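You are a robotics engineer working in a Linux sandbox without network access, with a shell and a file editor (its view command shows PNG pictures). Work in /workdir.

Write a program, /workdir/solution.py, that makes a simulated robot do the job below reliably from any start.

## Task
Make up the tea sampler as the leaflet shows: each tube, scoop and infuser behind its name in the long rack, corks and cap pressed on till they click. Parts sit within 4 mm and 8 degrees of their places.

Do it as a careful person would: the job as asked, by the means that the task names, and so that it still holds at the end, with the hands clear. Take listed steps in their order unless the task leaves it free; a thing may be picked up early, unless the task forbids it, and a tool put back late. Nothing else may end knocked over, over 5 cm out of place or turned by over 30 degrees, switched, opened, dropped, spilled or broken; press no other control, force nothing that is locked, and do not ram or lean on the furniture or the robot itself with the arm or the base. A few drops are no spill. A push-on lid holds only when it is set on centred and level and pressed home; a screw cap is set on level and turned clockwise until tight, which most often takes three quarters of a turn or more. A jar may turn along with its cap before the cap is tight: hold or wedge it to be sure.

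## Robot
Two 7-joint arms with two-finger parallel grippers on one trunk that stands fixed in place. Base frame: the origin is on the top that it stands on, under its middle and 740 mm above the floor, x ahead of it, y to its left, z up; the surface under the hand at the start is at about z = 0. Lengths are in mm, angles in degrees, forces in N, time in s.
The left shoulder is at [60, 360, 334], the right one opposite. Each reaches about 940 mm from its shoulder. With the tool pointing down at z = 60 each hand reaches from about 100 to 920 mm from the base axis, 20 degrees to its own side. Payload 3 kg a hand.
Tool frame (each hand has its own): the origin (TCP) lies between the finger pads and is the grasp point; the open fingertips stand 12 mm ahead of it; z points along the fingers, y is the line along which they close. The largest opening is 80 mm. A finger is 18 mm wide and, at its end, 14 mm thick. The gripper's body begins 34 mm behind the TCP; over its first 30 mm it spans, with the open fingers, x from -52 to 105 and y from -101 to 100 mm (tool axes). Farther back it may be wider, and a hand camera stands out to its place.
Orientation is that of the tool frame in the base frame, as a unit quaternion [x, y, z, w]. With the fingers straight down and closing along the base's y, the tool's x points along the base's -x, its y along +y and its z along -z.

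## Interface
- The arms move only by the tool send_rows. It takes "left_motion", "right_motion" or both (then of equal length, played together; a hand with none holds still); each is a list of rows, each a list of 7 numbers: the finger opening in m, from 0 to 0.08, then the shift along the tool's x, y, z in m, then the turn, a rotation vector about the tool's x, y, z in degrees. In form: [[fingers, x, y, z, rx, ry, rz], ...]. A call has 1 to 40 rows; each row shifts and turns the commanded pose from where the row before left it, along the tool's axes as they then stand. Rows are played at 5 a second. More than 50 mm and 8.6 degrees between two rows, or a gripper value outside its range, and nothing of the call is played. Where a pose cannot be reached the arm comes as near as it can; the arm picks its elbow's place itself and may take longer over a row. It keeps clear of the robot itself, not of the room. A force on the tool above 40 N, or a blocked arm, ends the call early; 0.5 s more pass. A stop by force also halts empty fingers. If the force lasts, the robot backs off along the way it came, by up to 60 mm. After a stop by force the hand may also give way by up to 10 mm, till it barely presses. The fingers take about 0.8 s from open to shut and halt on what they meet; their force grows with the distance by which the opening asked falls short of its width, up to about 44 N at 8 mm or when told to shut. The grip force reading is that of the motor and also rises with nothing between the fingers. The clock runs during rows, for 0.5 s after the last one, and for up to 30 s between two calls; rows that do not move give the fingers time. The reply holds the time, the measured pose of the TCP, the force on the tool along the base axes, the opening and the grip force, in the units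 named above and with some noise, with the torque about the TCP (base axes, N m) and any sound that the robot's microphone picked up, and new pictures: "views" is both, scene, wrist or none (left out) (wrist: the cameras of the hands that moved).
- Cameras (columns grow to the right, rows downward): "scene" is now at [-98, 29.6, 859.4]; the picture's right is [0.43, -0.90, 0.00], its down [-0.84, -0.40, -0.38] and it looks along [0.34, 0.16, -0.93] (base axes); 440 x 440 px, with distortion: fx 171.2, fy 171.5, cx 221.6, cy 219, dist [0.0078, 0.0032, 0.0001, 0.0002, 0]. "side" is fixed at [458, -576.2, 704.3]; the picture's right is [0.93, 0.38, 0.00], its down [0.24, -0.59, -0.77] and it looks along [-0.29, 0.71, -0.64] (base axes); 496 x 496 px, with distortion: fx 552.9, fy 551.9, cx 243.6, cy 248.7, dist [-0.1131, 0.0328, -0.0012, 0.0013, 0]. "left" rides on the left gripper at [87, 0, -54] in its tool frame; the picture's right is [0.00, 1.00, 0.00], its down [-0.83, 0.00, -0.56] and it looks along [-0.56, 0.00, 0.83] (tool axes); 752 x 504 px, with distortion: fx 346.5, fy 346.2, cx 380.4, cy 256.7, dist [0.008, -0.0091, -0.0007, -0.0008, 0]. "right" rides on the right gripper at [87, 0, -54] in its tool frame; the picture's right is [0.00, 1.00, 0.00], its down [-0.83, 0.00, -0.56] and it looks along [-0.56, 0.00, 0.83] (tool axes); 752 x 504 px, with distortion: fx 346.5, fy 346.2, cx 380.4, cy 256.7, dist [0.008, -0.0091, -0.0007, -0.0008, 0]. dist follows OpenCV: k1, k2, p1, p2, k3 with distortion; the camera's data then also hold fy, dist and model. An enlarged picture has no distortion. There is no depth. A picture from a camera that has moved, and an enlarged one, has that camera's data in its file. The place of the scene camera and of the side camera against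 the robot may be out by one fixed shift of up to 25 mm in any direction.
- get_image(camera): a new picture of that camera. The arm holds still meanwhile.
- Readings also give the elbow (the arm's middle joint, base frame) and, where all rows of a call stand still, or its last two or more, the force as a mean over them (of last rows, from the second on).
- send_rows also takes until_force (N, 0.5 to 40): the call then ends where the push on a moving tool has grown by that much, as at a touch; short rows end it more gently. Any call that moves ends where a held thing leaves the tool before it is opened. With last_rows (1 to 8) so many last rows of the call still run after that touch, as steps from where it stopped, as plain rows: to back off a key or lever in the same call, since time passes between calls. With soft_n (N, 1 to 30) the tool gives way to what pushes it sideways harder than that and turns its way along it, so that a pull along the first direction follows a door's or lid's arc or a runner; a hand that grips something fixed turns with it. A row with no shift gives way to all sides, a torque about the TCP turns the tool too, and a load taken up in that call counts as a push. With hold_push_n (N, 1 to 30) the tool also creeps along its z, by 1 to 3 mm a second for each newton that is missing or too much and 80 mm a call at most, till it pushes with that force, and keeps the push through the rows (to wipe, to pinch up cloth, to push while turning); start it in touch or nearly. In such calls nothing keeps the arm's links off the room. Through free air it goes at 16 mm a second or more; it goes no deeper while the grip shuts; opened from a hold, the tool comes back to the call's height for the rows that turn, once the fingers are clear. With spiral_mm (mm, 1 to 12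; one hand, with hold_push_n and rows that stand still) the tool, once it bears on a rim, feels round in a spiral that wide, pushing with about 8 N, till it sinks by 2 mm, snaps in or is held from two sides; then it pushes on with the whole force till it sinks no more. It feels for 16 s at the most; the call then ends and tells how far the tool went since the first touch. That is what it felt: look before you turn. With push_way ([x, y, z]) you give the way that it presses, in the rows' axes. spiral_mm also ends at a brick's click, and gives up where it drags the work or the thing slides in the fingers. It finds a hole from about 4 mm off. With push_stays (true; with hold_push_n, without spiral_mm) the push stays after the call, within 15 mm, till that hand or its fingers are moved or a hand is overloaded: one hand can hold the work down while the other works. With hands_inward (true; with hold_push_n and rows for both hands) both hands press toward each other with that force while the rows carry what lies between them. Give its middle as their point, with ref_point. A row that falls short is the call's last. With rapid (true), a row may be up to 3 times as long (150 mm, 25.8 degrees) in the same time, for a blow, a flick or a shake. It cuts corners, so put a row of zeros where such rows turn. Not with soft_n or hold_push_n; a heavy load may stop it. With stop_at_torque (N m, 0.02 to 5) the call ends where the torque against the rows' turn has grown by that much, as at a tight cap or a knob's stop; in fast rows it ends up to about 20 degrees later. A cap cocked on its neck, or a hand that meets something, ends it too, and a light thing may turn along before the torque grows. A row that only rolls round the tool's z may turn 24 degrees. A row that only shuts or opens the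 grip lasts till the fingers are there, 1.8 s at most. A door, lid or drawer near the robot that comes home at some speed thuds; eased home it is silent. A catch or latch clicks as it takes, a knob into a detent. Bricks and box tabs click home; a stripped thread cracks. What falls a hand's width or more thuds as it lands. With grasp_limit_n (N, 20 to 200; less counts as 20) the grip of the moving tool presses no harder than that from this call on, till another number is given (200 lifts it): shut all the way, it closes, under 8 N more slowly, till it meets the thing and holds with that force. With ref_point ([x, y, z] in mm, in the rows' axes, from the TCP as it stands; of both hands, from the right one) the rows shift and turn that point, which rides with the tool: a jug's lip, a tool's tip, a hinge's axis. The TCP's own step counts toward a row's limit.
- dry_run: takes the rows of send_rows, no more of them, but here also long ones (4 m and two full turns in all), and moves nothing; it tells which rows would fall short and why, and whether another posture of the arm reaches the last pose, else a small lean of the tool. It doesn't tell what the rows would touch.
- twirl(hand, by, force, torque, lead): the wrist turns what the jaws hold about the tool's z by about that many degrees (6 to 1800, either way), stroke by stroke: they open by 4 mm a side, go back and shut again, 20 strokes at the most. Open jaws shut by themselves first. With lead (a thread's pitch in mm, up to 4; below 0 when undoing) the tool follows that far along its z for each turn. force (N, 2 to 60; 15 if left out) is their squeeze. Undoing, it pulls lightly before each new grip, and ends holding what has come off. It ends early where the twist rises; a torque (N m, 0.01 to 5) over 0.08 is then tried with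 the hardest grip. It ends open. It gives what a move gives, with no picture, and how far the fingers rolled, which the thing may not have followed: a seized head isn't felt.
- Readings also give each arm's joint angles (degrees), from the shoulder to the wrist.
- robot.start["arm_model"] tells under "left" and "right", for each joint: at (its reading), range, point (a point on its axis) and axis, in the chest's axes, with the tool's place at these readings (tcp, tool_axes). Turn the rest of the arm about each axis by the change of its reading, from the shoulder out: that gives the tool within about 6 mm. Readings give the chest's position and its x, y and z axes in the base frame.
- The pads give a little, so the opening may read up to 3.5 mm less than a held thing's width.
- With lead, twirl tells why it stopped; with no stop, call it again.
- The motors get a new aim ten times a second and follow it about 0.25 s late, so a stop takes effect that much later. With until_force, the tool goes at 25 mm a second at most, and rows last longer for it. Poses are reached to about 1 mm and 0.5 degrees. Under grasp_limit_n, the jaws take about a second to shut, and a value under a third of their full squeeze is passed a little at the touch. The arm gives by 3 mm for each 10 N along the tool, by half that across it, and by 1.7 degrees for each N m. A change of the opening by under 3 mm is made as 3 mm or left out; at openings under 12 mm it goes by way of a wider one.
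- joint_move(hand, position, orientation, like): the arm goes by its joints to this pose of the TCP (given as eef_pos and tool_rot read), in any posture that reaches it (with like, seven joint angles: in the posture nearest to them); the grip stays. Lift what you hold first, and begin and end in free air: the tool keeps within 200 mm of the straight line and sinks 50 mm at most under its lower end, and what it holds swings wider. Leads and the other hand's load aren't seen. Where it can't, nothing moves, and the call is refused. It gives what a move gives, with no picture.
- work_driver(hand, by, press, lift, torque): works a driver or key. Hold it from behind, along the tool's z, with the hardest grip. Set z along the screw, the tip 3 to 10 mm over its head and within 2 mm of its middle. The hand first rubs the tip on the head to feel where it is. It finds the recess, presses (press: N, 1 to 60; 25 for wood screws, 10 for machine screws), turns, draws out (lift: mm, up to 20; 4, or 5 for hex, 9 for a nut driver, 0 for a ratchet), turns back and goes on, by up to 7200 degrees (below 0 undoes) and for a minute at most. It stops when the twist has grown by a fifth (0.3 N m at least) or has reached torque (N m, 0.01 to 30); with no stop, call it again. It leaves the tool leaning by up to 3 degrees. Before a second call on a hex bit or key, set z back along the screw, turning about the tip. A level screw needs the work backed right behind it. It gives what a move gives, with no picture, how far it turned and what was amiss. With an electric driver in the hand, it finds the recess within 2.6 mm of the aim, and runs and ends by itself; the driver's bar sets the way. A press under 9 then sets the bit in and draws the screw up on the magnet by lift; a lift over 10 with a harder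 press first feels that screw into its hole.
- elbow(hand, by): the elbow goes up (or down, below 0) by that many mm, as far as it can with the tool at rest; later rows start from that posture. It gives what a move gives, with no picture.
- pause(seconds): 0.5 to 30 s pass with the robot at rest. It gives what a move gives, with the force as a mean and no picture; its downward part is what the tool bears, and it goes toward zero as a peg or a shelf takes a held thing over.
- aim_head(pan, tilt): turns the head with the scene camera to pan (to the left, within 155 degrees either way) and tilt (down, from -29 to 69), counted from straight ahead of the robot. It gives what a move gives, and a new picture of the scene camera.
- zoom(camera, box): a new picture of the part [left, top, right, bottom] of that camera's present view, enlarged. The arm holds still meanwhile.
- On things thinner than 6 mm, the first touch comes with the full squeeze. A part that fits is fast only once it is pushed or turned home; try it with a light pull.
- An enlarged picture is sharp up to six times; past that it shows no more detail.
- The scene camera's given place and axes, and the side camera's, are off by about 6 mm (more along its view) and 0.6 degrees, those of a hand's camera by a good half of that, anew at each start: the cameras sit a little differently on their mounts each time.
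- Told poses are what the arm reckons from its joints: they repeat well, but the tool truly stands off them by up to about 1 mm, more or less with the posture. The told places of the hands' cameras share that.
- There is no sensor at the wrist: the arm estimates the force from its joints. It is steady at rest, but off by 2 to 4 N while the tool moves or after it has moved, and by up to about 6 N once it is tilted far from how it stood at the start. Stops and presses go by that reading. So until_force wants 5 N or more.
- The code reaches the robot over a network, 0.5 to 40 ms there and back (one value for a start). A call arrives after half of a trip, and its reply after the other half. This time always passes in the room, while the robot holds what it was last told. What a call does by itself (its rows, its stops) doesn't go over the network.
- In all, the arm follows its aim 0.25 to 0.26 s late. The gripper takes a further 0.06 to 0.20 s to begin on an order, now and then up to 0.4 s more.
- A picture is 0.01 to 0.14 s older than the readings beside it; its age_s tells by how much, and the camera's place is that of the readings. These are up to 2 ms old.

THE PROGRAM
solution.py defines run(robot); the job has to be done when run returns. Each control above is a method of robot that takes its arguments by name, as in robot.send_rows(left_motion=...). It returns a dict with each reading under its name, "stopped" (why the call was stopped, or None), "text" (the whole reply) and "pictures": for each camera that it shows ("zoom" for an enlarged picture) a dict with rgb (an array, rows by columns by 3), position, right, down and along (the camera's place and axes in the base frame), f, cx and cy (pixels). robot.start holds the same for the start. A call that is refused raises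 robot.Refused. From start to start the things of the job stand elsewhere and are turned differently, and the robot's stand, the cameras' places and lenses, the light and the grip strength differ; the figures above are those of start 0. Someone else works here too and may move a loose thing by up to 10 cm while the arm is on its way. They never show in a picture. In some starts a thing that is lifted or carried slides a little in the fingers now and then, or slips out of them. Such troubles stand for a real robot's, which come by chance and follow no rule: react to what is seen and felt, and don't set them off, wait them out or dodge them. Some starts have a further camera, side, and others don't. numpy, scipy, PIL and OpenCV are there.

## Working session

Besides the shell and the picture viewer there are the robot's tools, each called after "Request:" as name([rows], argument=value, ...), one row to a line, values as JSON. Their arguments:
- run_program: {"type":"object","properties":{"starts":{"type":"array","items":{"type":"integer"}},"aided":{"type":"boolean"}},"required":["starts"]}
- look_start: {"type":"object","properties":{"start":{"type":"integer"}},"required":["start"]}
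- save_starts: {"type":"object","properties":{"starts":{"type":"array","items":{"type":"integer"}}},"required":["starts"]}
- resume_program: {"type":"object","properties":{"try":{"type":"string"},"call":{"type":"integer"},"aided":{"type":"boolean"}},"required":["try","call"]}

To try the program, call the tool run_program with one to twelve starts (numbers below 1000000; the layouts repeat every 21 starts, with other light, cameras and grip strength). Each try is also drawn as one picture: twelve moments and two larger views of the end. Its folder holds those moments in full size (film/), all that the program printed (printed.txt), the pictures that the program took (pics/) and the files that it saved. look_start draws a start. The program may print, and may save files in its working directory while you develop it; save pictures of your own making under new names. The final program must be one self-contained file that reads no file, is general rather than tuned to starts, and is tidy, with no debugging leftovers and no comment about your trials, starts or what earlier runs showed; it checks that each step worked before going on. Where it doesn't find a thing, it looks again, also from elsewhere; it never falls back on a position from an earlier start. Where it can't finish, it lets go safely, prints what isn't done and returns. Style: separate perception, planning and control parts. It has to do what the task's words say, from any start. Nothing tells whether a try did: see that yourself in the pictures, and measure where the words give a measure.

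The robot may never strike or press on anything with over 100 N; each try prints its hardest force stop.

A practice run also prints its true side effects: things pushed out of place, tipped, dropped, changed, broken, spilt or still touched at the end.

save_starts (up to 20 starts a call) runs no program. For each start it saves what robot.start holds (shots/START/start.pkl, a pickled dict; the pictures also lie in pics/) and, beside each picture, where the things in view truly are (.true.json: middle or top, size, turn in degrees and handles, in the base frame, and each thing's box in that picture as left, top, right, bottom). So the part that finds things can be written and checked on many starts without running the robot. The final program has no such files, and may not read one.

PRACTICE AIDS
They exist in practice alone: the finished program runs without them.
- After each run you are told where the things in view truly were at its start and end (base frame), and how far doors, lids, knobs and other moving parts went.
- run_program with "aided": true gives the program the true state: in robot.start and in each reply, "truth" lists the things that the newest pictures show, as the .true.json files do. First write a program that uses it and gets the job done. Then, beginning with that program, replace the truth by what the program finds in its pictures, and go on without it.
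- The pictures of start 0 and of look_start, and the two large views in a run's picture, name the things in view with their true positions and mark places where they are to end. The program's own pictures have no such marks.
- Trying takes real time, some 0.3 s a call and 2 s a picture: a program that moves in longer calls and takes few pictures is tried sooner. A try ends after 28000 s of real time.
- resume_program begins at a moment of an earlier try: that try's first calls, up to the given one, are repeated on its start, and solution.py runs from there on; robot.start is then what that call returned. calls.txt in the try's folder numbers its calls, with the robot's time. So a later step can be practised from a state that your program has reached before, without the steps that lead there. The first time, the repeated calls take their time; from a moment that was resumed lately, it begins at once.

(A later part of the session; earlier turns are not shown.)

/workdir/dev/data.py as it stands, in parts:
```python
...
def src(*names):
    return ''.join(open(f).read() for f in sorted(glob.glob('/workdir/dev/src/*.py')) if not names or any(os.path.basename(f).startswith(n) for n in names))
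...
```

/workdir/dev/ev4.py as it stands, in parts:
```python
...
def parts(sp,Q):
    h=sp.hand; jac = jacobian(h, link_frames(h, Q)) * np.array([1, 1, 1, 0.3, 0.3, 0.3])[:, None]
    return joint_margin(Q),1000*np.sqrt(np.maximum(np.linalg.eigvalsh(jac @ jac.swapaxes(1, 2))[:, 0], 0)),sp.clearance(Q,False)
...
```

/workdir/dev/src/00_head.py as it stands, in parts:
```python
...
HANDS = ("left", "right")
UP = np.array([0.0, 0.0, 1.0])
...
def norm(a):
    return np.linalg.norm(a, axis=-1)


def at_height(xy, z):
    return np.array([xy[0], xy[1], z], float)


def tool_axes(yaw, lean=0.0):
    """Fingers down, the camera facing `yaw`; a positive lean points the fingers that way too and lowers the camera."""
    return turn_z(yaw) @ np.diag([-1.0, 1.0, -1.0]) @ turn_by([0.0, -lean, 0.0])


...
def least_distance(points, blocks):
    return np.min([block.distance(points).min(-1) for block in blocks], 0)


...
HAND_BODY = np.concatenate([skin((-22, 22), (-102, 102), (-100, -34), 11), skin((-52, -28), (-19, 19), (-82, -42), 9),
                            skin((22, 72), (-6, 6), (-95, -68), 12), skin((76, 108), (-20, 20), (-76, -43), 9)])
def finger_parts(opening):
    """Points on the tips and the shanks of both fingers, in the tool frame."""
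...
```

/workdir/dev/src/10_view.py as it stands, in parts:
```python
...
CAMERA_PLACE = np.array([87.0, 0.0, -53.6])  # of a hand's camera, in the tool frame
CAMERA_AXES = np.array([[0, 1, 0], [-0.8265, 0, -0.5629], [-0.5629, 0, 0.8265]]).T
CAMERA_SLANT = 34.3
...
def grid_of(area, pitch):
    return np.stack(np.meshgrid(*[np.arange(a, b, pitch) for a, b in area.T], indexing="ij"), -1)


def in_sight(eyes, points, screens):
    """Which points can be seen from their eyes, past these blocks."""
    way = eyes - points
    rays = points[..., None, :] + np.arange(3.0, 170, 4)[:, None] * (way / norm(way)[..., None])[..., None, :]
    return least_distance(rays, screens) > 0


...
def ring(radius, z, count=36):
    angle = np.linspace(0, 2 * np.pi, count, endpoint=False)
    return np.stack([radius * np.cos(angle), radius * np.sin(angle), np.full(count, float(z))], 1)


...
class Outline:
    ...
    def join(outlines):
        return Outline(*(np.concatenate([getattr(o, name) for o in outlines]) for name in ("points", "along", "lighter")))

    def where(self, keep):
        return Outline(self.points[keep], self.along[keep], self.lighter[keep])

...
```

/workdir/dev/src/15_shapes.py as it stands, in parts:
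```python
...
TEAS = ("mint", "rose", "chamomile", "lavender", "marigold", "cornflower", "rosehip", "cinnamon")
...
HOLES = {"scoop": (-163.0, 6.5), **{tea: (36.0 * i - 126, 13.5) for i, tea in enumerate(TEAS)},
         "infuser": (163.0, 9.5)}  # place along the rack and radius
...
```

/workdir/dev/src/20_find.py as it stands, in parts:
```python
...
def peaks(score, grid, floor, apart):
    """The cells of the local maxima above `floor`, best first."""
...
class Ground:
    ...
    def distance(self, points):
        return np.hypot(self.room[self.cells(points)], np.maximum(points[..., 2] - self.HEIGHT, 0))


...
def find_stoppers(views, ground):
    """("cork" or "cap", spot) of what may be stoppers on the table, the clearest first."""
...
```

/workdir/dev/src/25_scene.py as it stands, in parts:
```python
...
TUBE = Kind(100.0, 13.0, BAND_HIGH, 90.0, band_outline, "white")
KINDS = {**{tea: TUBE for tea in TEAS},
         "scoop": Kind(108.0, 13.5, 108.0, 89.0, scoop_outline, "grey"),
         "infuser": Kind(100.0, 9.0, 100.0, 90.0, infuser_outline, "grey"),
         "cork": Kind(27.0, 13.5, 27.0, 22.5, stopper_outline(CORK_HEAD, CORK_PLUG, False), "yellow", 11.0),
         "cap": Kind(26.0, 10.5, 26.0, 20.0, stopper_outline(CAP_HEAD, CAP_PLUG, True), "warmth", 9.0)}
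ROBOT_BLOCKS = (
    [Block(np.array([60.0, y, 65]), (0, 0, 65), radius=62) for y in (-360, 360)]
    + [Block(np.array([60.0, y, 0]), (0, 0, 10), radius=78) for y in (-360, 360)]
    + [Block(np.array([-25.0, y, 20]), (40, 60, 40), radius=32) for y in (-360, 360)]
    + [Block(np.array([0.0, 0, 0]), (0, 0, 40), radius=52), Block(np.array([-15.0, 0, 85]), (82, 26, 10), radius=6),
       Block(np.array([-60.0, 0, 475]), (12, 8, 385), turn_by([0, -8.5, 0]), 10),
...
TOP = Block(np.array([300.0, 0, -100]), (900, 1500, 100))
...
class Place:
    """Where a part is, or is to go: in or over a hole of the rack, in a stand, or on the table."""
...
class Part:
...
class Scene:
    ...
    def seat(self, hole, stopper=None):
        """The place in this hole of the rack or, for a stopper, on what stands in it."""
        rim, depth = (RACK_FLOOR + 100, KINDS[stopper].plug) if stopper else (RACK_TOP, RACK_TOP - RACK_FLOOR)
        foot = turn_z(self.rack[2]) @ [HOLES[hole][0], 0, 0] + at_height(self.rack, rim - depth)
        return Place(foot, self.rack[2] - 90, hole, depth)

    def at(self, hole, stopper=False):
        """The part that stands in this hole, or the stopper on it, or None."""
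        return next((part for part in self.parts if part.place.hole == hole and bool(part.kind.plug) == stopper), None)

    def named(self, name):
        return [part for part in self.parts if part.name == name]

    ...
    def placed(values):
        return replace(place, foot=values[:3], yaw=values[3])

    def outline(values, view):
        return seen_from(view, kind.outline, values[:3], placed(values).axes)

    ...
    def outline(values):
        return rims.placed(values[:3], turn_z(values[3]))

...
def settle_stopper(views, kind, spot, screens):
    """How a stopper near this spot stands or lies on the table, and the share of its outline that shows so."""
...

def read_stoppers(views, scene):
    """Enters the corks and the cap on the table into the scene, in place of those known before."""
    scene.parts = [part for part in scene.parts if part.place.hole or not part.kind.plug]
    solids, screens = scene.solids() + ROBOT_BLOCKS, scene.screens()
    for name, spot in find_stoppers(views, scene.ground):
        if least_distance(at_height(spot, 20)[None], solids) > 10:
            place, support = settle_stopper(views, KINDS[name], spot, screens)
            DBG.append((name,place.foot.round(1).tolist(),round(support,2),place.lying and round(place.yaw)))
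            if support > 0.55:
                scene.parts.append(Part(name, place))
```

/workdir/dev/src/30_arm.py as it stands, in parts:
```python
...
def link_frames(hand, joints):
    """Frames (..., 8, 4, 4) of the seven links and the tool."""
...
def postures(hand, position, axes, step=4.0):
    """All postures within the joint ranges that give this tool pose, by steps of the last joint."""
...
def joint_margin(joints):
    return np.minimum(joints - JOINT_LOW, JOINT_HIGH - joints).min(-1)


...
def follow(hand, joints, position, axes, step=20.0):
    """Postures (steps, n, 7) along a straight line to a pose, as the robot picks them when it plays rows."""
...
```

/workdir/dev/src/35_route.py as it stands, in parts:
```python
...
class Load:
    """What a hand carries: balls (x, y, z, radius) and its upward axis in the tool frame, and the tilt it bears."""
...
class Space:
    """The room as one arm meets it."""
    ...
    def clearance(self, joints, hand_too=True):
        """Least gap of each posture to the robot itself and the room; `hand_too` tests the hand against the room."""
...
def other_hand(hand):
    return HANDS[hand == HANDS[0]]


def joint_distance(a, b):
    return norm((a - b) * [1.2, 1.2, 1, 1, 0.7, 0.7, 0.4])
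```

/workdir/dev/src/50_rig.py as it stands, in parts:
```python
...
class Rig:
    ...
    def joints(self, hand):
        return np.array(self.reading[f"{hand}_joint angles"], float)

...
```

```bash
cd /workdir && cat > dev/src/40_reach.py <<'E'
def vantages(space, start, target, distance, slant, yaw):
    """Postures whose camera looks at the target from about that far, `slant` off the vertical, facing about `yaw`."""
    found = []
    for swing in (0, -25, 25, -50, 50, -80, 80, -120, 120, 180):
        for further in (0, 60):
            axes = tool_axes(yaw + swing, slant - CAMERA_SLANT)
            position = target - axes @ (CAMERA_AXES[:, 2] * (distance + further) + CAMERA_PLACE)
            options = postures(space.hand, position, axes, step=8.0)
            if len(options):
                comfort = space.comfort(options[None])
                marks = np.minimum(comfort, 0.7) - joint_distance(options, start) / 500 - abs(swing) / 100 - further / 200
                best = np.argmax(np.where(comfort > 0.3, marks, -np.inf))
                if comfort[best] > 0.3:
                    found.append((marks[best], options[best]))
    return [joints for _, joints in sorted(found, key=lambda pair: -pair[0])]


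E
cat > dev/src/45_plan.py <<'E'
# ======================================================================== planning: carrying a part

PARK = np.array([0.0, -55, 0, 80, 0, 60, 0])  # upright, out of the other arm's way
TRAVEL_HEIGHT = 150.0  # of the lowest point of a hand and its load
LOOK_HEIGHT = 50.0  # how far over its goal a hand takes its last look
LEANS = (0, 15, -15, 30, -30, 45, -45, 60, -60)
LYING_LEANS = (45, 60, 75, -75, 90, -90, -105)
GOOD = 0.5  # a mark that needs no bettering


class Hold:
    """How a part that is taken at `place` sits in a hand that leans so against the part's axis."""

    def __init__(self, hand, kind, place, lean):
        self.hand, self.kind, self.lean = hand, kind, lean
        self.opening = 2 * kind.radius + 11
        self.fingers = np.concatenate(finger_parts(self.opening))
        axes = self.axes(place, self.turns(place)[0])
        tcp = place.foot + kind.grip * place.axes[:, 2]
        tcp[2] = max(tcp[2], 3.5 - (self.fingers @ axes[2]).min())
        self.foot, self.up = (place.foot - tcp) @ axes, place.axes[:, 2] @ axes  # in the tool frame

    def turns(self, place):
        """The turns about the part's axis with which the hand can stand at this place."""
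        return [180.0 * (self.lean < 0)] if place.lying else np.arange(-180.0, 180, 15)

    def axes(self, place, turn):
        return place.axes @ tool_axes(turn, self.lean)

    def tcp(self, place, axes):
        return place.foot - axes @ self.foot

    def load(self):
        kind = self.kind
        centres = self.foot + np.linspace(kind.radius, kind.height - kind.radius, 4)[:, None] * self.up
        return Load(np.c_[centres, np.full(4, kind.radius)], self.up, 20.0 if kind is TUBE else 180.0)


@dataclass
class Stance:
    """How a hand stands at a place, the posture from which it comes straight down there, and how good that is."""
    turn: float
    rise: float
    hover: np.ndarray
    mark: float


@dataclass
class Carry:
    """One hand's way to take a part to `target`."""
    hold: Hold
    target: Place
    pick: Stance
    put: Stance
    merit: float

    @property
    def mark(self):
        return min(self.pick.mark, self.put.mark)


class Planner:
    """Plans how one part gets from where it is to another place, the arms being at `joints`."""

    def __init__(self, scene, part, joints):
        self.scene, self.part, self.joints = scene, part, joints
        self.solids, self.screens = scene.solids(part), scene.screens(part)
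        self.known = {}

    def room(self, hold, tcp, axes):
        """1 if the hand has ample room at this pose and above it, 0 or less if it has none."""
        near = [block for block in self.solids + ROBOT_BLOCKS if block.distance(tcp + 60 * UP) < 200]
        fingers = least_distance(hold.fingers @ axes.T + tcp, near)
        body = least_distance(np.concatenate([HAND_BODY @ axes.T + tcp + rise * UP for rise in (0, 45)]),
                              near + [self.scene.ground])
        return min((fingers - 1.5) / 4, (body - 2.5) / 5, 1.0)

    def sight(self, hold, place, tcp, axes, loaded):
        """How much the camera sees, at its last look, of what the hand is making for."""
        kind, screens = self.part.kind, self.screens
        eye = tcp + (LOOK_HEIGHT + loaded * place.depth) * UP + axes @ CAMERA_PLACE
        if loaded and not place.hole:
            return 1.0
        if loaded:
            host = self.scene.at(place.hole) if kind.plug else None
            held = Part(self.part.name, replace(place, foot=place.foot + (LOOK_HEIGHT + place.depth) * UP))
            screens = self.scene.screens(host or self.part) + [held.body(kind.height)]
            kind, place = (host.kind, host.place) if host else (None, place)
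        if kind is TUBE and norm((eye - place.foot)[:2]) < 40:
            return 0.0
        points = (kind.outline((eye - place.foot) @ place.axes).placed(place.foot, place.axes).points if kind
                  else ring(HOLES[place.hole][1], place.depth) + place.foot)
        local = (points - eye) @ axes @ CAMERA_AXES
        return np.mean((np.abs(local[:, :2]) < [1.0, 0.66] * local[:, 2:]).all(1) & in_sight(eye, points, screens))

    def stances(self, hold, place, loaded):
        """The usable stances at this place, for taking the part or, if `loaded`, for bringing it."""
        key = hold.hand, hold.lean, place, loaded
        if key not in self.known:
            self.known[key] = [stance for turn in hold.turns(place) for stance in self.stances_turned(hold, place, loaded, turn)]
        return self.known[key]

    def stances_turned(self, hold, place, loaded, turn):
        axes = hold.axes(place, turn)
        tcp, space = hold.tcp(place, axes), Space(hold.hand, PARK, self.solids)
        low = postures(hold.hand, tcp, axes)
        room = self.room(hold, tcp, axes) if len(low) else 0
        if room <= 0:
            return []
        comfort = space.comfort(low[None], hand_too=False)
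        low = low[[i for i in np.argsort(-comfort)[:30] if comfort[i] > 0]]
        if not len(low):
            return []
        lowest = min(place.foot[2] - place.lying * hold.kind.radius, tcp[2] + (HAND_BODY @ axes[2]).min())
        rise = max(TRAVEL_HEIGHT - lowest, LOOK_HEIGHT + place.depth)
        path = np.concatenate([low[None], follow(hold.hand, low, tcp + rise * UP, axes, step=40.0)])
        mark = min(room, 0.1 + 0.9 * self.sight(hold, place, tcp, axes, loaded))
        return [Stance(turn, rise, hover, min(comfort, mark))
                for hover, comfort in zip(path[-1], space.comfort(path, hand_too=False)) if comfort > 0]

    def carry(self, hold, origin, target):
        """The best carry with this hold, or None."""
        picks = self.stances(hold, origin, False)
        puts = picks and self.stances(hold, target, True)
        if not puts:
            return None
        (mark_a, turn_a, hover_a), (mark_b, turn_b, hover_b) = (
            [np.array([getattr(stance, name) for stance in stances]) for name in ("mark", "turn", "hover")]
            for stances in (picks, puts))
        merit = (np.minimum(np.minimum(mark_a[:, None], mark_b), 0.7) + 0.1 * (mark_a[:, None] + mark_b)
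                 - joint_distance(hover_a[:, None], hover_b) / 1500 - abs(hold.lean) / 300
                 - joint_distance(hover_a, self.joints[hold.hand])[:, None] / 2000)
        if self.part.name == "scoop":
            merit[turn_a[:, None] != turn_b] = -np.inf
        a, b = np.unravel_index(merit.argmax(), merit.shape)
        return Carry(hold, target, picks[a], puts[b], merit[a, b]) if np.isfinite(merit[a, b]) else None

    def direct(self, origin, target):
        """The best carry by either hand, or None."""
        best = None
        for lean in LYING_LEANS if origin.lying else LEANS:
            for hand in HANDS:
                carry = self.carry(Hold(hand, self.part.kind, origin, lean), origin, target)
                if carry and (not best or carry.merit > best.merit):
                    best = carry
            if best and best.mark >= GOOD:
                break
        return best

    def stopovers(self, target):
        """Places where the part can be set down to be taken anew, those that both hands reach best first."""
        scene, part = self.scene, self.part
        if part.kind is TUBE:
            places = [scene.seat(hole) for hole in TEAS if hole != target.hole and not scene.at(hole)]
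            return sorted(places, key=lambda place: abs(place.foot[1]))[:4]
        if part.kind.plug:
            spots = free_spots(scene, self.solids)[:3]
            if part.place.lying:
                return [Place(spot + part.kind.radius * UP, yaw, lying=True) for spot in spots for yaw in (0, 90, 180, 270)]
            return [Place(spot) for spot in spots]
        return [replace(part.place, yaw=part.place.yaw + turn) for turn in (90, 180, 270)]

    def plan(self, target):
        """The carry that takes the part to the target or, if that is much easier, to a stopover; or None."""
        best = self.direct(self.part.place, target)
        to_beat = best.mark + 0.2 if best else 0.0
        for stopover in self.stopovers(target):
            if to_beat >= GOOD:
                break
            first = self.direct(self.part.place, stopover)
            second = first and first.mark > to_beat and self.direct(stopover, target)
            if second and second.mark > to_beat:
                best, to_beat = first, min(first.mark, second.mark)
        return best


def free_spots(scene, solids):
    """Spots on the bare table before the robot, well apart, those with most room around them first."""
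    grid = grid_of(np.array([[180.0, -260], [480, 260]]), 10.0)
    spots = np.concatenate([grid, np.full(grid.shape[:2] + (1,), 30.0)], -1)
    room = np.min([block.distance(spots) for block in solids if block is not TOP] + [scene.ground.distance(spots) + 15], 0)
    score = np.where(room > 40, np.minimum(room, 110) - np.abs(grid[..., 1]) / 10, 0)
    return [at_height(grid[cell], 0) for cell in peaks(score, grid, 0, 50)]


E
python3 - <<'E'
def sub(f,a,b):
    s=open(f).read(); assert s.count(a)==1,(f,a,s.count(a)); open(f,'w').write(s.replace(a,b))
f='/workdir/dev/src/25_scene.py'
s=open(f).read(); i=s.index('def read_stoppers')
open(f,'w').write(s[:i]+'''def read_stoppers(views, scene):
    """Enters the corks and the cap on the table into the scene, in place of those known before."""
    scene.parts = [part for part in scene.parts if part.place.hole or not part.kind.plug]
    solids, screens = scene.solids() + ROBOT_BLOCKS, scene.screens()
    found = [(name, *settle_stopper(views, KINDS[name], spot, screens)) for name, spot in find_stoppers(views, scene.ground)
             if least_distance(at_height(spot, 20)[None], solids) > 10]
    for name, place, support in sorted(found, key=lambda entry: -entry[2]):
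        if support > 0.55 and len(scene.named(name)) < (len(TEAS) if name == "cork" else 1):
            scene.parts.append(Part(name, place))


''')
E
cat > dev/plan_test.py <<'E'
import sys,time; sys.path.insert(0,'dev')
from data import *
exec(src()); np.set_printoptions(precision=2,suppress=True,linewidth=200)
def sim(n):
    sc=pickle.load(open('dev/sc%d.pkl'%n,'rb')); J={h:PARK for h in HANDS}; out=[]; t0=time.time()
    if len(sc.named('cork'))>8: sc.parts=[p for p in sc.parts if not (p.name=='cork' and p.place.lying)]
    def move(part,target):
        for k in range(3):
            c=Planner(sc,part,J).plan(target)
            if not c: out.append('%s NONE'%part.name[:5]); part.place=target; return
            h=c.hold.hand; J[other_hand(h)]=PARK; J[h]=c.put.hover; part.place=c.target
            out.append('%s%s%s%s'%(part.name[:4] if part.name!='cork' else 'k',h[0].upper(),c.hold.lean or '','' if c.mark>=.5 else '(%.2f)'%c.mark)+('' if c.target is target else '>'))
            if c.target is target: return
    for t in TEAS: move(sc.named(t)[0],sc.seat(t))
    corks=sc.named('cork'); D=norm(np.array([c.middle for c in corks])[:,None]-[sc.seat(t).foot for t in TEAS])**2
    for i,j in sorted(zip(*linear_sum_assignment(D)),key=lambda p:p[1]): move(corks[i],sc.seat(TEAS[j],'cork'))
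    for t in ('scoop','infuser'): move(sc.named(t)[0],sc.seat(t))
    move(sc.named('cap')[0],sc.seat('infuser','cap'))
    print(n%21,round(time.time()-t0),' '.join(out),flush=True)
for n in map(int,sys.argv[1:]): sim(n)
E
export OMP_NUM_THREADS=1 OPENBLAS_NUM_THREADS=1; (timeout 550 python3 dev/plan_test.py 21 23 25 27 29 31 33 35 37 39 41 > /tmp/a0 2>&1 & timeout 550 python3 dev/plan_test.py 22 24 26 28 30 32 34 36 38 40 > /tmp/a1 2>&1; wait); sort -n /tmp/a0 /tmp/a1
```

```text
0 72 mintR15 roseL45(0.10) chamR15 laveL30 mariL30 cornL15 roseL-30 cinnL kL> kR15 kR15 cork NONE cork NONE kR kR cork NONE kL scooL45(0.10) infuL capL15
1 27 mintL roseR chamR laveR mariL15 cornL roseR cinnL kL kR kR kR kR kR kL kL scooR infuL capL15
2 39 mintR roseL30 chamR laveL15 mariL15 cornL roseL cinnL kL-45(0.01) kL-30(0.49) kR kR kR kR kR kL15 scooL30 infuR capL
3 63 mintR30 roseL-15> roseR15 chamR15 laveL15> laveR mariR cornL30 roseL30 cinnR kL30 kL-30(0.48) cork NONE kR15 kR kR kR kR scooL30 infuR capR
4 47 mintR roseL15> roseR chamR laveL30 mariR cornL15 roseL15 cinnR kR cork NONE kR30(0.33) kR kR kR kR kR scooL-30(0.34) infuR capR-90(0.35)
5 43 mintR15 roseR chamR laveL-15 mariL cornL roseR15 cinnL kR kR kR kR kR kR kL kL scooR15> scooR15 infuL capL
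6 30 mintL15 roseR chamL laveR15 mariL cornL roseR cinnL kR30 kR kR kR kR kL kL cork NONE scooR infuL capL
7 28 mintL15 roseR chamL15 laveR mariL15 cornR roseR15 cinnL kR kR-15 kR kR kL kL kL kL scooR infuL cap NONE
8 43 mintL roseR chamL laveR30 mariL15 cornL15 roseR15 cinnL15 kL kL15 kL kL kR kR kR kR scooL15 infuR-15 capL> capR
9 57 mintR roseL-30(0.18) chamR laveL30 mariR15 cornL15 roseL30 cinnR kL-30(0.38) kR15 kR kR-15(0.12) kR kR-30(0.43) kR kR scooL-30(0.30) infuR capR
10 29 mintL roseR chamR laveR15 mariL15 cornR roseR cinnL kR30 kR15 kR30 kL kL kL15 kL kL scooR infuR capL15(0.42)
11 81 mintR30 roseL30> roseR15 chamR15 laveL30> laveR15 mariR15 cornL-30(0.33) roseL30 cinnR kL-30 kL-30(0.35) kL> kR15 kR15 cork NONE kR15(0.28) kR kR15 scooL30 infuR capR
12 51 mintR15 roseR15 chamR laveL mariL cornL roseL15 cinnL kR30(0.16) kR kR kR kR kR15(0.49) kR kL15 scooL> scooR30 infuL capL
13 56 mintR15 roseR15 chamR laveL15 mariL cornL roseL30 cinnL kL-45(0.10) kR kR30(0.39) kR kR kR kR kL15 scooL-60(0.10) infuR capL
14 30 mintL15 roseR chamL15 laveR-15 mariL15 cornR15 roseR15 cinnL kL kL kL kR kR kR kR kL30 scooR infuL capL15
15 39 mintR roseL-30(0.45) chamR laveL30 mariR cornL15 roseL cinnR kL-30(0.34) kR15 kR kR kR15 kR kR kL scooL30 infuR cap NONE
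16 74 mintR roseL-45(0.10) chamR laveL30 mariR15 cornL15 roseL30 cinnR kL-30(0.33) kL> kR kR kR-15(0.20) kR15 kR15 kR kR scooL-30(0.25) infuR cap NONE
17 46 mintL15 roseR chamL laveL15 mariL cornL roseR cinnL kR15 kR kR kR kR-15(0.09) kR kR kR scooL> scooR15 infuL capL
18 32 mintR roseL-30 chamR laveL15 mariL15 cornL15 roseL15 cinnL kR-15 kR kR kR15(0.50) kR kR kR kL scooL15 infuR capR
19 30 mintL roseR15 chamR laveR mariR15 cornL roseR cinnL kL kL kL kL kR15 kR kR kR-30(0.24) scooL infuL capL30(0.06)
20 42 mintL15 roseR chamR laveL mariL cornL roseR cinnL kR kR-45> kL15 kL cork NONE kL kL kL kL-15(0.40) scooL> scooR15 infuL capL
```

```bash
cd /workdir && python3 - <<'E'
s=open('dev/plan_test.py').read()
s=s.replace("if not c: out.append","if not c or c.mark<.13: pickle.dump((sc,part,target),open('/tmp/hard_%d_%s_%d.pkl'%(n%21,part.name,len(out)),'wb'))\n            if not c: out.append")
open('dev/plan_test.py','w').write(s)
E
cat > dev/why.py <<'E'
import sys,time; sys.path.insert(0,'dev')
from data import *
exec(src()); np.set_printoptions(precision=0,suppress=True,linewidth=200)
for f in sys.argv[1:]:
    sc,part,target=pickle.load(open(f,'rb')); P=Planner(sc,part,{h:PARK for h in HANDS})
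    print(f[10:],part.place.foot,part.place.lying and round(part.place.yaw),'->',target.foot,'rack',sc.rack)
    for nm,pl,ld in (('pick',part.place,False),('put',target,True)):
        for h in HANDS:
            o=[]
            for l in sorted(LYING_LEANS if part.place.lying else LEANS):
                H=Hold(h,part.kind,part.place,l); S=P.stances(H,pl,ld)
                r=max(P.room(H,H.tcp(pl,H.axes(pl,t)),H.axes(pl,t)) for t in H.turns(pl))
                o.append('%d:%s'%(l,'%.2f'%max(s.mark for s in S) if S else '-' if r>0 else 'x'))
            print('   ',nm,h[0],' '.join(o))
E
export OMP_NUM_THREADS=1 OPENBLAS_NUM_THREADS=1; rm -f /tmp/hard*; (timeout 550 python3 dev/plan_test.py 21 23 25 27 28 34 40 > /tmp/a0 2>&1 & timeout 550 python3 dev/plan_test.py 24 32 36 37 38 41 > /tmp/a1 2>&1; wait); ls /tmp/hard*; F=(/tmp/hard*); python3 dev/why.py ${F[@]:0:11} > /tmp/a0 & python3 dev/why.py ${F[@]:11} > /tmp/a1; wait; cat /tmp/a0 /tmp/a1
```

```text
/tmp/hard_0_cork_11.pkl
/tmp/hard_0_cork_12.pkl
/tmp/hard_0_cork_15.pkl
/tmp/hard_0_rose_1.pkl
/tmp/hard_0_scoop_17.pkl
/tmp/hard_11_cork_15.pkl
/tmp/hard_13_cork_8.pkl
/tmp/hard_13_scoop_16.pkl
/tmp/hard_15_cap_18.pkl
/tmp/hard_16_cap_19.pkl
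/tmp/hard_16_rose_1.pkl
/tmp/hard_17_cork_12.pkl
/tmp/hard_19_cap_18.pkl
/tmp/hard_20_cork_12.pkl
/tmp/hard_2_cork_8.pkl
/tmp/hard_3_cork_12.pkl
/tmp/hard_4_cork_10.pkl
/tmp/hard_6_cork_15.pkl
/tmp/hard_7_cap_18.pkl
0_cork_11.pkl [ 96. 231.   0.] False -> [205. 235. 101.] rack [203. 181. -93.]
    pick l -60:x -45:x -30:x -15:- 0:- 15:x 30:x 45:x 60:x
    pick r -60:x -45:x -30:x -15:- 0:- 15:x 30:x 45:x 60:x
    put l -60:0.10 -45:0.10 -30:0.44 -15:0.08 0:- 15:0.08 30:0.43 45:0.21 60:0.20
    put r -60:0.10 -45:0.10 -30:1.00 -15:0.86 0:0.59 15:0.98 30:0.48 45:0.21 60:0.20
0_cork_12.pkl [ 17. 224.   0.] False -> [204. 199. 101.] rack [203. 181. -93.]
    pick l -60:x -45:x -30:x -15:x 0:x 15:- 30:x 45:x 60:x
    pick r -60:x -45:x -30:x -15:x 0:x 15:- 30:x 45:x 60:x
    put l -60:0.10 -45:0.10 -30:0.51 -15:0.29 0:- 15:0.29 30:0.48 45:0.21 60:0.20
    put r -60:0.10 -45:0.10 -30:1.00 -15:0.88 0:1.00 15:1.00 30:0.53 45:0.21 60:0.20
0_cork_15.pkl [76. 61. -0.] False -> [198.  91. 101.] rack [203. 181. -93.]
    pick l -60:x -45:x -30:x -15:x 0:x 15:x 30:x 45:x 60:x
    pick r -60:x -45:x -30:x -15:x 0:x 15:x 30:x 45:x 60:x
    put l -60:0.10 -45:0.10 -30:1.00 -15:0.88 0:0.39 15:1.00 30:1.00 45:0.92 60:0.58
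    put r -60:0.10 -45:0.10 -30:1.00 -15:1.00 0:1.00 15:1.00 30:1.00 45:0.92 60:0.58
0_rose_1.pkl [175. 465.   6.] False -> [207. 271.  12.] rack [203. 181. -93.]
    pick l -60:x -45:0.10 -30:- -15:- 0:- 15:- 30:- 45:0.35 60:x
    pick r -60:x -45:- -30:- -15:- 0:- 15:- 30:- 45:- 60:x
    put l -60:0.10 -45:0.43 -30:0.06 -15:- 0:- 15:- 30:0.06 45:0.10 60:x
    put r -60:0.10 -45:0.43 -30:0.60 -15:0.26 0:0.24 15:0.26 30:0.60 45:0.10 60:x
0_scoop_17.pkl [247. 519.   6.] False -> [211. 344.  12.] rack [203. 181. -93.]
    pick l -60:1.00 -45:1.00 -30:1.00 -15:0.48 0:- 15:0.31 30:1.00 45:1.00 60:1.00
    pick r -60:0.33 -45:- -30:- -15:- 0:- 15:- 30:- 45:- 60:-
    put l -60:0.10 -45:- -30:- -15:- 0:- 15:- 30:- 45:0.10 60:x
    put r -60:- -45:- -30:- -15:- 0:- 15:- 30:- 45:- 60:x
11_cork_15.pkl [135. 240.  -0.] False -> [245. 301. 101.] rack [246. 319. -93.]
    pick l -60:x -45:x -30:x -15:- 0:- 15:x 30:x 45:x 60:x
    pick r -60:x -45:x -30:x -15:- 0:- 15:x 30:x 45:x 60:x
    put l -60:0.10 -45:0.10 -30:0.19 -15:0.10 0:- 15:0.10 30:0.19 45:0.21 60:0.20
    put r -60:0.10 -45:0.10 -30:1.00 -15:0.88 0:0.77 15:0.98 30:0.48 45:0.21 60:0.20
13_cork_8.pkl [172. 454.   0.] False -> [256. 245. 101.] rack [276. 120. -81.]
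    pick l -60:x -45:0.21 -30:- -15:- 0:- 15:- 30:- 45:x 60:x
    pick r -60:x -45:- -30:- -15:- 0:- 15:- 30:- 45:x 60:x
    put l -60:0.10 -45:0.10 -30:0.92 -15:0.43 0:- 15:0.43 30:0.92 45:1.00 60:0.58
    put r -60:0.10 -45:0.10 -30:1.00 -15:1.00 0:1.00 15:1.00 30:1.00 45:1.00 60:0.58
13_scoop_16.pkl [355. 479.   6.] False -> [250. 281.  12.] rack [276. 120. -81.]
    pick l -60:1.00 -45:1.00 -30:1.00 -15:1.00 0:0.64 15:1.00 30:1.00 45:1.00 60:1.00
    pick r -60:0.87 -45:0.57 -30:0.13 -15:- 0:- 15:- 30:0.13 45:0.84 60:-
    put l -60:0.10 -45:- -30:- -15:- 0:- 15:- 30:- 45:- 60:-
    put r -60:- -45:- -30:0.38 -15:0.59 0:0.90 15:0.59 30:0.55 45:- 60:-
15_cap_18.pkl [104.   9.  11.] 32 -> [276.  66. 103.] rack [287. 229. -94.]
    pick l -105:x -90:x -75:x 45:- 60:x 75:x 90:x
    pick r -105:x -90:x -75:x 45:- 60:x 75:x 90:x
    put l -105:0.10 -90:0.30 -75:0.65 45:1.00 60:1.00 75:1.00 90:1.00
    put r -105:0.10 -90:0.30 -75:0.65 45:1.00 60:1.00 75:1.00 90:0.83
16_cap_19.pkl [157.   8.  10.] 282 -> [259.  56. 103.] rack [260. 219. -90.]
    pick l -105:x -90:x -75:x 45:x 60:x 75:x 90:x
    pick r -105:x -90:x -75:x 45:x 60:x 75:x 90:x
    put l -105:0.10 -90:0.30 -75:0.65 45:1.00 60:1.00 75:0.94 90:1.00
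    put r -105:0.10 -90:0.30 -75:0.65 45:1.00 60:1.00 75:- 90:0.57
16_rose_1.pkl [178. 480.   6.] False -> [260. 309.  12.] rack [260. 219. -90.]
    pick l -60:- -45:0.10 -30:0.07 -15:- 0:- 15:- 30:- 45:0.15 60:x
    pick r -60:- -45:- -30:- -15:- 0:- 15:- 30:- 45:- 60:x
    put l -60:0.10 -45:0.45 -30:0.17 -15:- 0:- 15:- 30:0.17 45:0.10 60:x
    put r -60:0.10 -45:0.45 -30:0.60 -15:0.72 0:0.82 15:1.00 30:1.00 45:0.10 60:x
17_cork_12.pkl [149.  -2.  -0.] False -> [252.  16. 101.] rack [252.  34. -91.]
    pick l -60:x -45:x -30:x -15:0.09 0:x 15:x 30:x 45:x 60:x
    pick r -60:x -45:x -30:x -15:0.09 0:x 15:x 30:x 45:x 60:x
    put l -60:0.10 -45:0.10 -30:1.00 -15:1.00 0:1.00 15:1.00 30:0.53 45:0.21 60:0.20
    put r -60:0.10 -45:0.10 -30:1.00 -15:1.00 0:1.00 15:1.00 30:0.53 45:0.21 60:0.20
19_cap_18.pkl [ 125. -265.   -0.] False -> [283. 129. 103.] rack [260. -33.  82.]
    pick l -60:x -45:- -30:x -15:x 0:x 15:- 30:0.06 45:x 60:x
    pick r -60:x -45:- -30:x -15:x 0:x 15:- 30:- 45:x 60:x
    put l -60:0.10 -45:0.38 -30:0.90 -15:1.00 0:0.67 15:1.00 30:1.00 45:0.77 60:0.49
    put r -60:0.10 -45:0.38 -30:0.92 -15:1.00 0:1.00 15:1.00 30:1.00 45:1.00 60:1.00
20_cork_12.pkl [ 92. -22.  -0.] False -> [260.  46. 101.] rack [260.  28. -91.]
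    pick l -60:x -45:x -30:x -15:x 0:x 15:x 30:x 45:x 60:x
    pick r -60:x -45:x -30:x -15:x 0:x 15:x 30:x 45:x 60:x
    put l -60:0.10 -45:0.10 -30:1.00 -15:1.00 0:1.00 15:1.00 30:0.53 45:0.21 60:0.20
    put r -60:0.10 -45:0.10 -30:1.00 -15:1.00 0:1.00 15:1.00 30:0.53 45:0.21 60:0.20
2_cork_8.pkl [152. 447.   0.] False -> [302. 350. 101.] rack [308. 224. -88.]
    pick l -60:x -45:0.01 -30:- -15:- 0:- 15:- 30:- 45:x 60:x
    pick r -60:x -45:- -30:- -15:- 0:- 15:- 30:- 45:x 60:x
    put l -60:0.10 -45:0.10 -30:0.80 -15:0.19 0:- 15:0.19 30:0.80 45:1.00 60:0.58
    put r -60:0.10 -45:0.10 -30:1.00 -15:1.00 0:1.00 15:1.00 30:1.00 45:1.00 60:0.58
3_cork_12.pkl [160. 270.  -0.] False -> [261. 374. 101.] rack [260. 320. -90.]
    pick l -60:x -45:x -30:x -15:- 0:- 15:x 30:x 45:x 60:x
    pick r -60:x -45:x -30:x -15:- 0:- 15:x 30:x 45:x 60:x
    put l -60:0.10 -45:0.10 -30:0.25 -15:0.01 0:- 15:0.07 30:0.25 45:0.21 60:0.20
    put r -60:0.10 -45:0.10 -30:0.91 -15:0.68 0:0.27 15:0.98 30:0.48 45:0.21 60:0.20
4_cork_10.pkl [135. 250.  -0.] False -> [270. 331. 101.] rack [277. 241. -86.]
    pick l -60:x -45:- -30:- -15:- 0:- 15:- 30:x 45:x 60:x
    pick r -60:x -45:- -30:- -15:- 0:- 15:- 30:x 45:x 60:x
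    put l -60:0.10 -45:0.10 -30:0.28 -15:0.14 0:- 15:0.14 30:0.28 45:0.21 60:0.20
    put r -60:0.10 -45:0.10 -30:1.00 -15:0.91 0:0.91 15:1.00 30:0.48 45:0.21 60:0.20
6_cork_15.pkl [ 170. -348.    0.] False -> [ 271. -107.  101.] rack [266.  19. -88.]
    pick l -60:x -45:x -30:x -15:x 0:x 15:- 30:x 45:x 60:x
    pick r -60:x -45:x -30:x -15:x 0:x 15:- 30:x 45:x 60:x
    put l -60:0.10 -45:0.10 -30:1.00 -15:1.00 0:1.00 15:1.00 30:1.00 45:1.00 60:0.58
    put r -60:0.10 -45:0.10 -30:0.85 -15:1.00 0:0.77 15:0.63 30:0.79 45:1.00 60:0.57
7_cap_18.pkl [ 106. -176.   11.] 181 -> [ 249. -182.  103.] rack [228. -20. -83.]
    pick l -105:- -90:- -75:x 45:x 60:x 75:- 90:-
    pick r -105:- -90:- -75:x 45:x 60:x 75:- 90:-
    put l -105:- -90:- -75:- 45:1.00 60:0.91 75:- 90:-
    put r -105:0.10 -90:0.30 -75:0.65 45:0.79 60:0.91 75:0.21 90:0.96
```

```bash
cd /workdir && cat > dev/why2.py <<'E'
import sys,time; sys.path.insert(0,'dev')
from data import *
exec(src()); np.set_printoptions(precision=0,suppress=True,linewidth=200)
def explore(sc,part,park,ground):
    sol=sc.solids(part); R=[]
    for l in (np.arange(-55,36,5) if not part.place.lying else np.r_[np.arange(30,126,5),np.arange(-140,-50,5)]):
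        for h in HANDS:
            k=copy.copy(part.kind); k.grip=26 if abs(l)>20 and not part.place.lying else k.grip
            H=Hold(h,k,part.place,l); sp=Space(h,park,sol)
            for t in (H.turns(part.place) if part.place.lying else np.arange(-180,180,7.5)):
                A=H.axes(part.place,t); p=H.tcp(part.place,A)
                near=[b for b in sol+ROBOT_BLOCKS if b.distance(p+60*UP)<200]
                room=min(least_distance(H.fingers@A.T+p,near),least_distance(np.concatenate([HAND_BODY@A.T+p+r*UP for r in (0,45)]),near+[sc.ground]*ground))
                if room<2: continue
                Q=postures(h,p,A)
                if not len(Q): continue
                jm=joint_margin(Q); cl=sp.clearance(Q,False); m=np.minimum(np.minimum(jm/14,(cl+10)/35),(room-1)/6); i=m.argmax()
                R.append((round(min(m[i],1)-abs(l)/1000,2),h[0],int(l),t,'room %.0f jm %.0f cl %.0f'%(room,jm[i],cl[i])))
    return max(R) if R else None
for f in sys.argv[1:]:
    sc,part,target=pickle.load(open(f,'rb')); s0=pickle.load(open('dev/sc%d.pkl'%(21+int(f.split('_')[1])),'rb'))
    p0=min(s0.parts,key=lambda p:norm(p.middle-part.middle))
    print(f[10:],part.place.foot,part.place.lying and round(part.place.yaw))
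    P2=PARK+[90,0,0,0,0,0,0]
    print('    late ',explore(sc,part,PARK,1),explore(sc,part,P2,1),explore(sc,part,P2,0))
    print('    early',explore(s0,p0,PARK,1),explore(s0,p0,P2,1),explore(s0,p0,P2,0),flush=True)
E
python3 - <<'E'
import sys; sys.path.insert(0,'/workdir/dev')
from data import *
exec(src())
for h in HANDS:
    F=link_frames(h,PARK+[90,0,0,0,0,0,0]); print(h,F[:,:3,3].round())
E
export OMP_NUM_THREADS=1 OPENBLAS_NUM_THREADS=1; F=(/tmp/hard*c[oa][rp]*); python3 dev/why2.py ${F[@]:0:7} > /tmp/a0 & python3 dev/why2.py ${F[@]:7} > /tmp/a1; wait; cat /tmp/a0 /tmp/a1 | sed 's/np.float64//g'
```

```text
left [[  60.  360.  334.]
 [  60.  360.  334.]
 [  60.  619.  515.]
 [  60.  572.  583.]
 [  60.  484.  966.]
 [  60.  484.  966.]
 [  60.  492. 1053.]
 [  60.  285. 1071.]]
right [[  60. -360.  334.]
 [  60. -360.  334.]
 [  60. -619.  515.]
 [  60. -572.  583.]
 [  60. -484.  966.]
 [  60. -484.  966.]
 [  60. -492. 1053.]
 [  60. -285. 1071.]]
0_cork_11.pkl [ 96. 231.   0.] False
    late  ((0.53), 'r', -20, (-22.5), 'room 4 jm 43 cl 14') ((0.53), 'r', -20, (-22.5), 'room 4 jm 59 cl 20') ((0.88), 'l', -20, (-30.0), 'room 7 jm 13 cl 22')
    early ((0.98), 'r', 15, (105.0), 'room 8 jm 39 cl 31') ((1.0), 'r', 5, (135.0), 'room 10 jm 16 cl 28') ((1.0), 'r', 5, (135.0), 'room 10 jm 16 cl 28')
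0_cork_12.pkl [ 17. 224.   0.] False
    late  ((0.98), 'r', 25, (127.5), 'room 8 jm 19 cl 34') ((0.98), 'r', 25, (127.5), 'room 8 jm 19 cl 34') ((0.98), 'r', 25, (127.5), 'room 11 jm 19 cl 34')
    early ((0.98), 'r', 25, (127.5), 'room 8 jm 19 cl 34') ((0.98), 'r', 25, (127.5), 'room 8 jm 19 cl 34') ((0.98), 'r', 25, (127.5), 'room 11 jm 19 cl 34')
0_cork_15.pkl [76. 61. -0.] False
    late  ((0.46), 'r', -30, (7.5), 'room 4 jm 10 cl 7') ((0.46), 'r', -30, (7.5), 'room 4 jm 10 cl 7') ((0.48), 'l', -55, (105.0), 'room 7 jm 8 cl 9')
    early ((0.48), 'r', -30, (7.5), 'room 4 jm 36 cl 42') ((0.48), 'r', -30, (7.5), 'room 4 jm 36 cl 42') ((0.96), 'r', -35, (7.5), 'room 8 jm 37 cl 53')
11_cork_15.pkl [135. 240.  -0.] False
    late  ((0.99), 'r', -10, (-15.0), 'room 9 jm 23 cl 28') ((0.99), 'r', -10, (-15.0), 'room 9 jm 31 cl 28') ((0.99), 'r', -10, (-15.0), 'room 9 jm 31 cl 28')
    early ((0.99), 'r', -10, (-15.0), 'room 9 jm 23 cl 28') ((1.0), 'r', 5, (135.0), 'room 10 jm 59 cl 26') ((1.0), 'r', 5, (135.0), 'room 10 jm 59 cl 26')
13_cork_8.pkl [172. 454.   0.] False
    late  ((0.98), 'l', 20, (-82.5), 'room 7 jm 15 cl 48') ((0.98), 'l', 20, (-82.5), 'room 7 jm 15 cl 48') ((0.98), 'l', 20, (-82.5), 'room 8 jm 15 cl 48')
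    early ((0.98), 'l', 15, (-120.0), 'room 7 jm 14 cl 46') ((0.98), 'l', 15, (-120.0), 'room 7 jm 14 cl 46') ((0.98), 'l', 15, (-120.0), 'room 7 jm 14 cl 46')
15_cap_18.pkl [104.   9.  11.] 32
    late  ((0.37), 'r', 50, (0.0), 'room 4 jm 43 cl 5') ((0.37), 'r', 50, (0.0), 'room 4 jm 43 cl 5') ((0.37), 'r', 50, (0.0), 'room 4 jm 43 cl 5')
    early ((0.38), 'r', 40, (0.0), 'room 4 jm 50 cl 9') ((0.38), 'r', 40, (0.0), 'room 4 jm 50 cl 9') ((0.38), 'r', 40, (0.0), 'room 4 jm 50 cl 9')
16_cap_19.pkl [157.   8.  10.] 282
    late  None None ((0.37), 'r', 50, (0.0), 'room 4 jm 9 cl 40')
    early None None None
17_cork_12.pkl [149.  -2.  -0.] False
    late  ((0.8), 'r', 0, (37.5), 'room 6 jm 15 cl 19') ((0.8), 'r', 0, (37.5), 'room 6 jm 15 cl 19') ((0.8), 'r', 0, (37.5), 'room 6 jm 15 cl 19')
    early ((1.0), 'r', 5, (172.5), 'room 10 jm 23 cl 41') ((1.0), 'r', 5, (172.5), 'room 10 jm 23 cl 41') ((1.0), 'r', 5, (172.5), 'room 10 jm 23 cl 41')
19_cap_18.pkl [ 125. -265.   -0.] False
    late  ((0.98), 'r', 25, (-172.5), 'room 7 jm 14 cl 30') ((0.98), 'r', 25, (-172.5), 'room 7 jm 14 cl 30') ((0.98), 'r', 25, (-172.5), 'room 7 jm 14 cl 30')
    early ((0.98), 'r', 25, (-172.5), 'room 7 jm 14 cl 29') ((0.98), 'r', 25, (-172.5), 'room 7 jm 14 cl 29') ((0.98), 'r', 25, (-172.5), 'room 7 jm 14 cl 29')
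20_cork_12.pkl [ 92. -22.  -0.] False
    late  ((0.71), 'r', -40, (-52.5), 'room 6 jm 11 cl 28') ((0.71), 'r', -40, (-52.5), 'room 6 jm 11 cl 28') ((0.96), 'r', -45, (-45.0), 'room 9 jm 23 cl 32')
    early ((0.26), 'r', -35, (-45.0), 'room 3 jm 4 cl 55') ((0.26), 'r', -35, (-45.0), 'room 3 jm 4 cl 55') ((0.92), 'r', -40, (-30.0), 'room 7 jm 18 cl 64')
2_cork_8.pkl [152. 447.   0.] False
    late  ((0.98), 'l', 20, (-105.0), 'room 8 jm 14 cl 53') ((0.98), 'l', 20, (-105.0), 'room 8 jm 14 cl 53') ((0.98), 'l', 20, (-105.0), 'room 8 jm 14 cl 53')
    early ((0.98), 'l', 20, (-105.0), 'room 8 jm 14 cl 53') ((0.98), 'l', 20, (-105.0), 'room 8 jm 14 cl 53') ((0.98), 'l', 20, (-105.0), 'room 8 jm 14 cl 53')
3_cork_12.pkl [160. 270.  -0.] False
    late  ((0.92), 'r', -10, (0.0), 'room 8 jm 31 cl 23') ((0.92), 'r', -15, (7.5), 'room 9 jm 19 cl 23') ((0.92), 'r', -15, (7.5), 'room 9 jm 19 cl 23')
    early ((0.99), 'r', 10, (105.0), 'room 9 jm 52 cl 26') ((0.99), 'r', 10, (105.0), 'room 9 jm 51 cl 30') ((0.99), 'r', 10, (112.5), 'room 9 jm 40 cl 31')
4_cork_10.pkl [135. 250.  -0.] False
    late  ((0.98), 'r', 25, (120.0), 'room 7 jm 36 cl 32') ((0.98), 'r', 25, (120.0), 'room 7 jm 46 cl 26') ((0.99), 'r', 10, (150.0), 'room 7 jm 58 cl 31')
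    early ((0.98), 'r', 25, (120.0), 'room 7 jm 36 cl 32') ((0.98), 'r', 25, (120.0), 'room 7 jm 46 cl 26') ((0.99), 'r', 10, (150.0), 'room 7 jm 58 cl 31')
6_cork_15.pkl [ 170. -348.    0.] False
    late  ((0.63), 'l', 10, (-172.5), 'room 5 jm 27 cl 15') ((0.55), 'r', 15, (150.0), 'room 4 jm 8 cl 36') ((0.74), 'r', 20, (150.0), 'room 6 jm 11 cl 42')
    early ((0.32), 'r', 10, (150.0), 'room 3 jm 5 cl 26') ((0.32), 'r', 10, (150.0), 'room 3 jm 5 cl 26') ((0.42), 'r', 15, (157.5), 'room 4 jm 6 cl 28')
7_cap_18.pkl [ 106. -176.   11.] 181
    late  ((0.34), 'r', 80, (0.0), 'room 4 jm 8 cl 7') ((0.34), 'r', 80, (0.0), 'room 4 jm 8 cl 7') ((0.35), 'r', 70, (0.0), 'room 4 jm 10 cl 10')
    early ((0.34), 'r', 80, (0.0), 'room 4 jm 8 cl 7') ((0.34), 'r', 80, (0.0), 'room 4 jm 8 cl 7') ((0.35), 'r', 70, (0.0), 'room 4 jm 10 cl 10')
```

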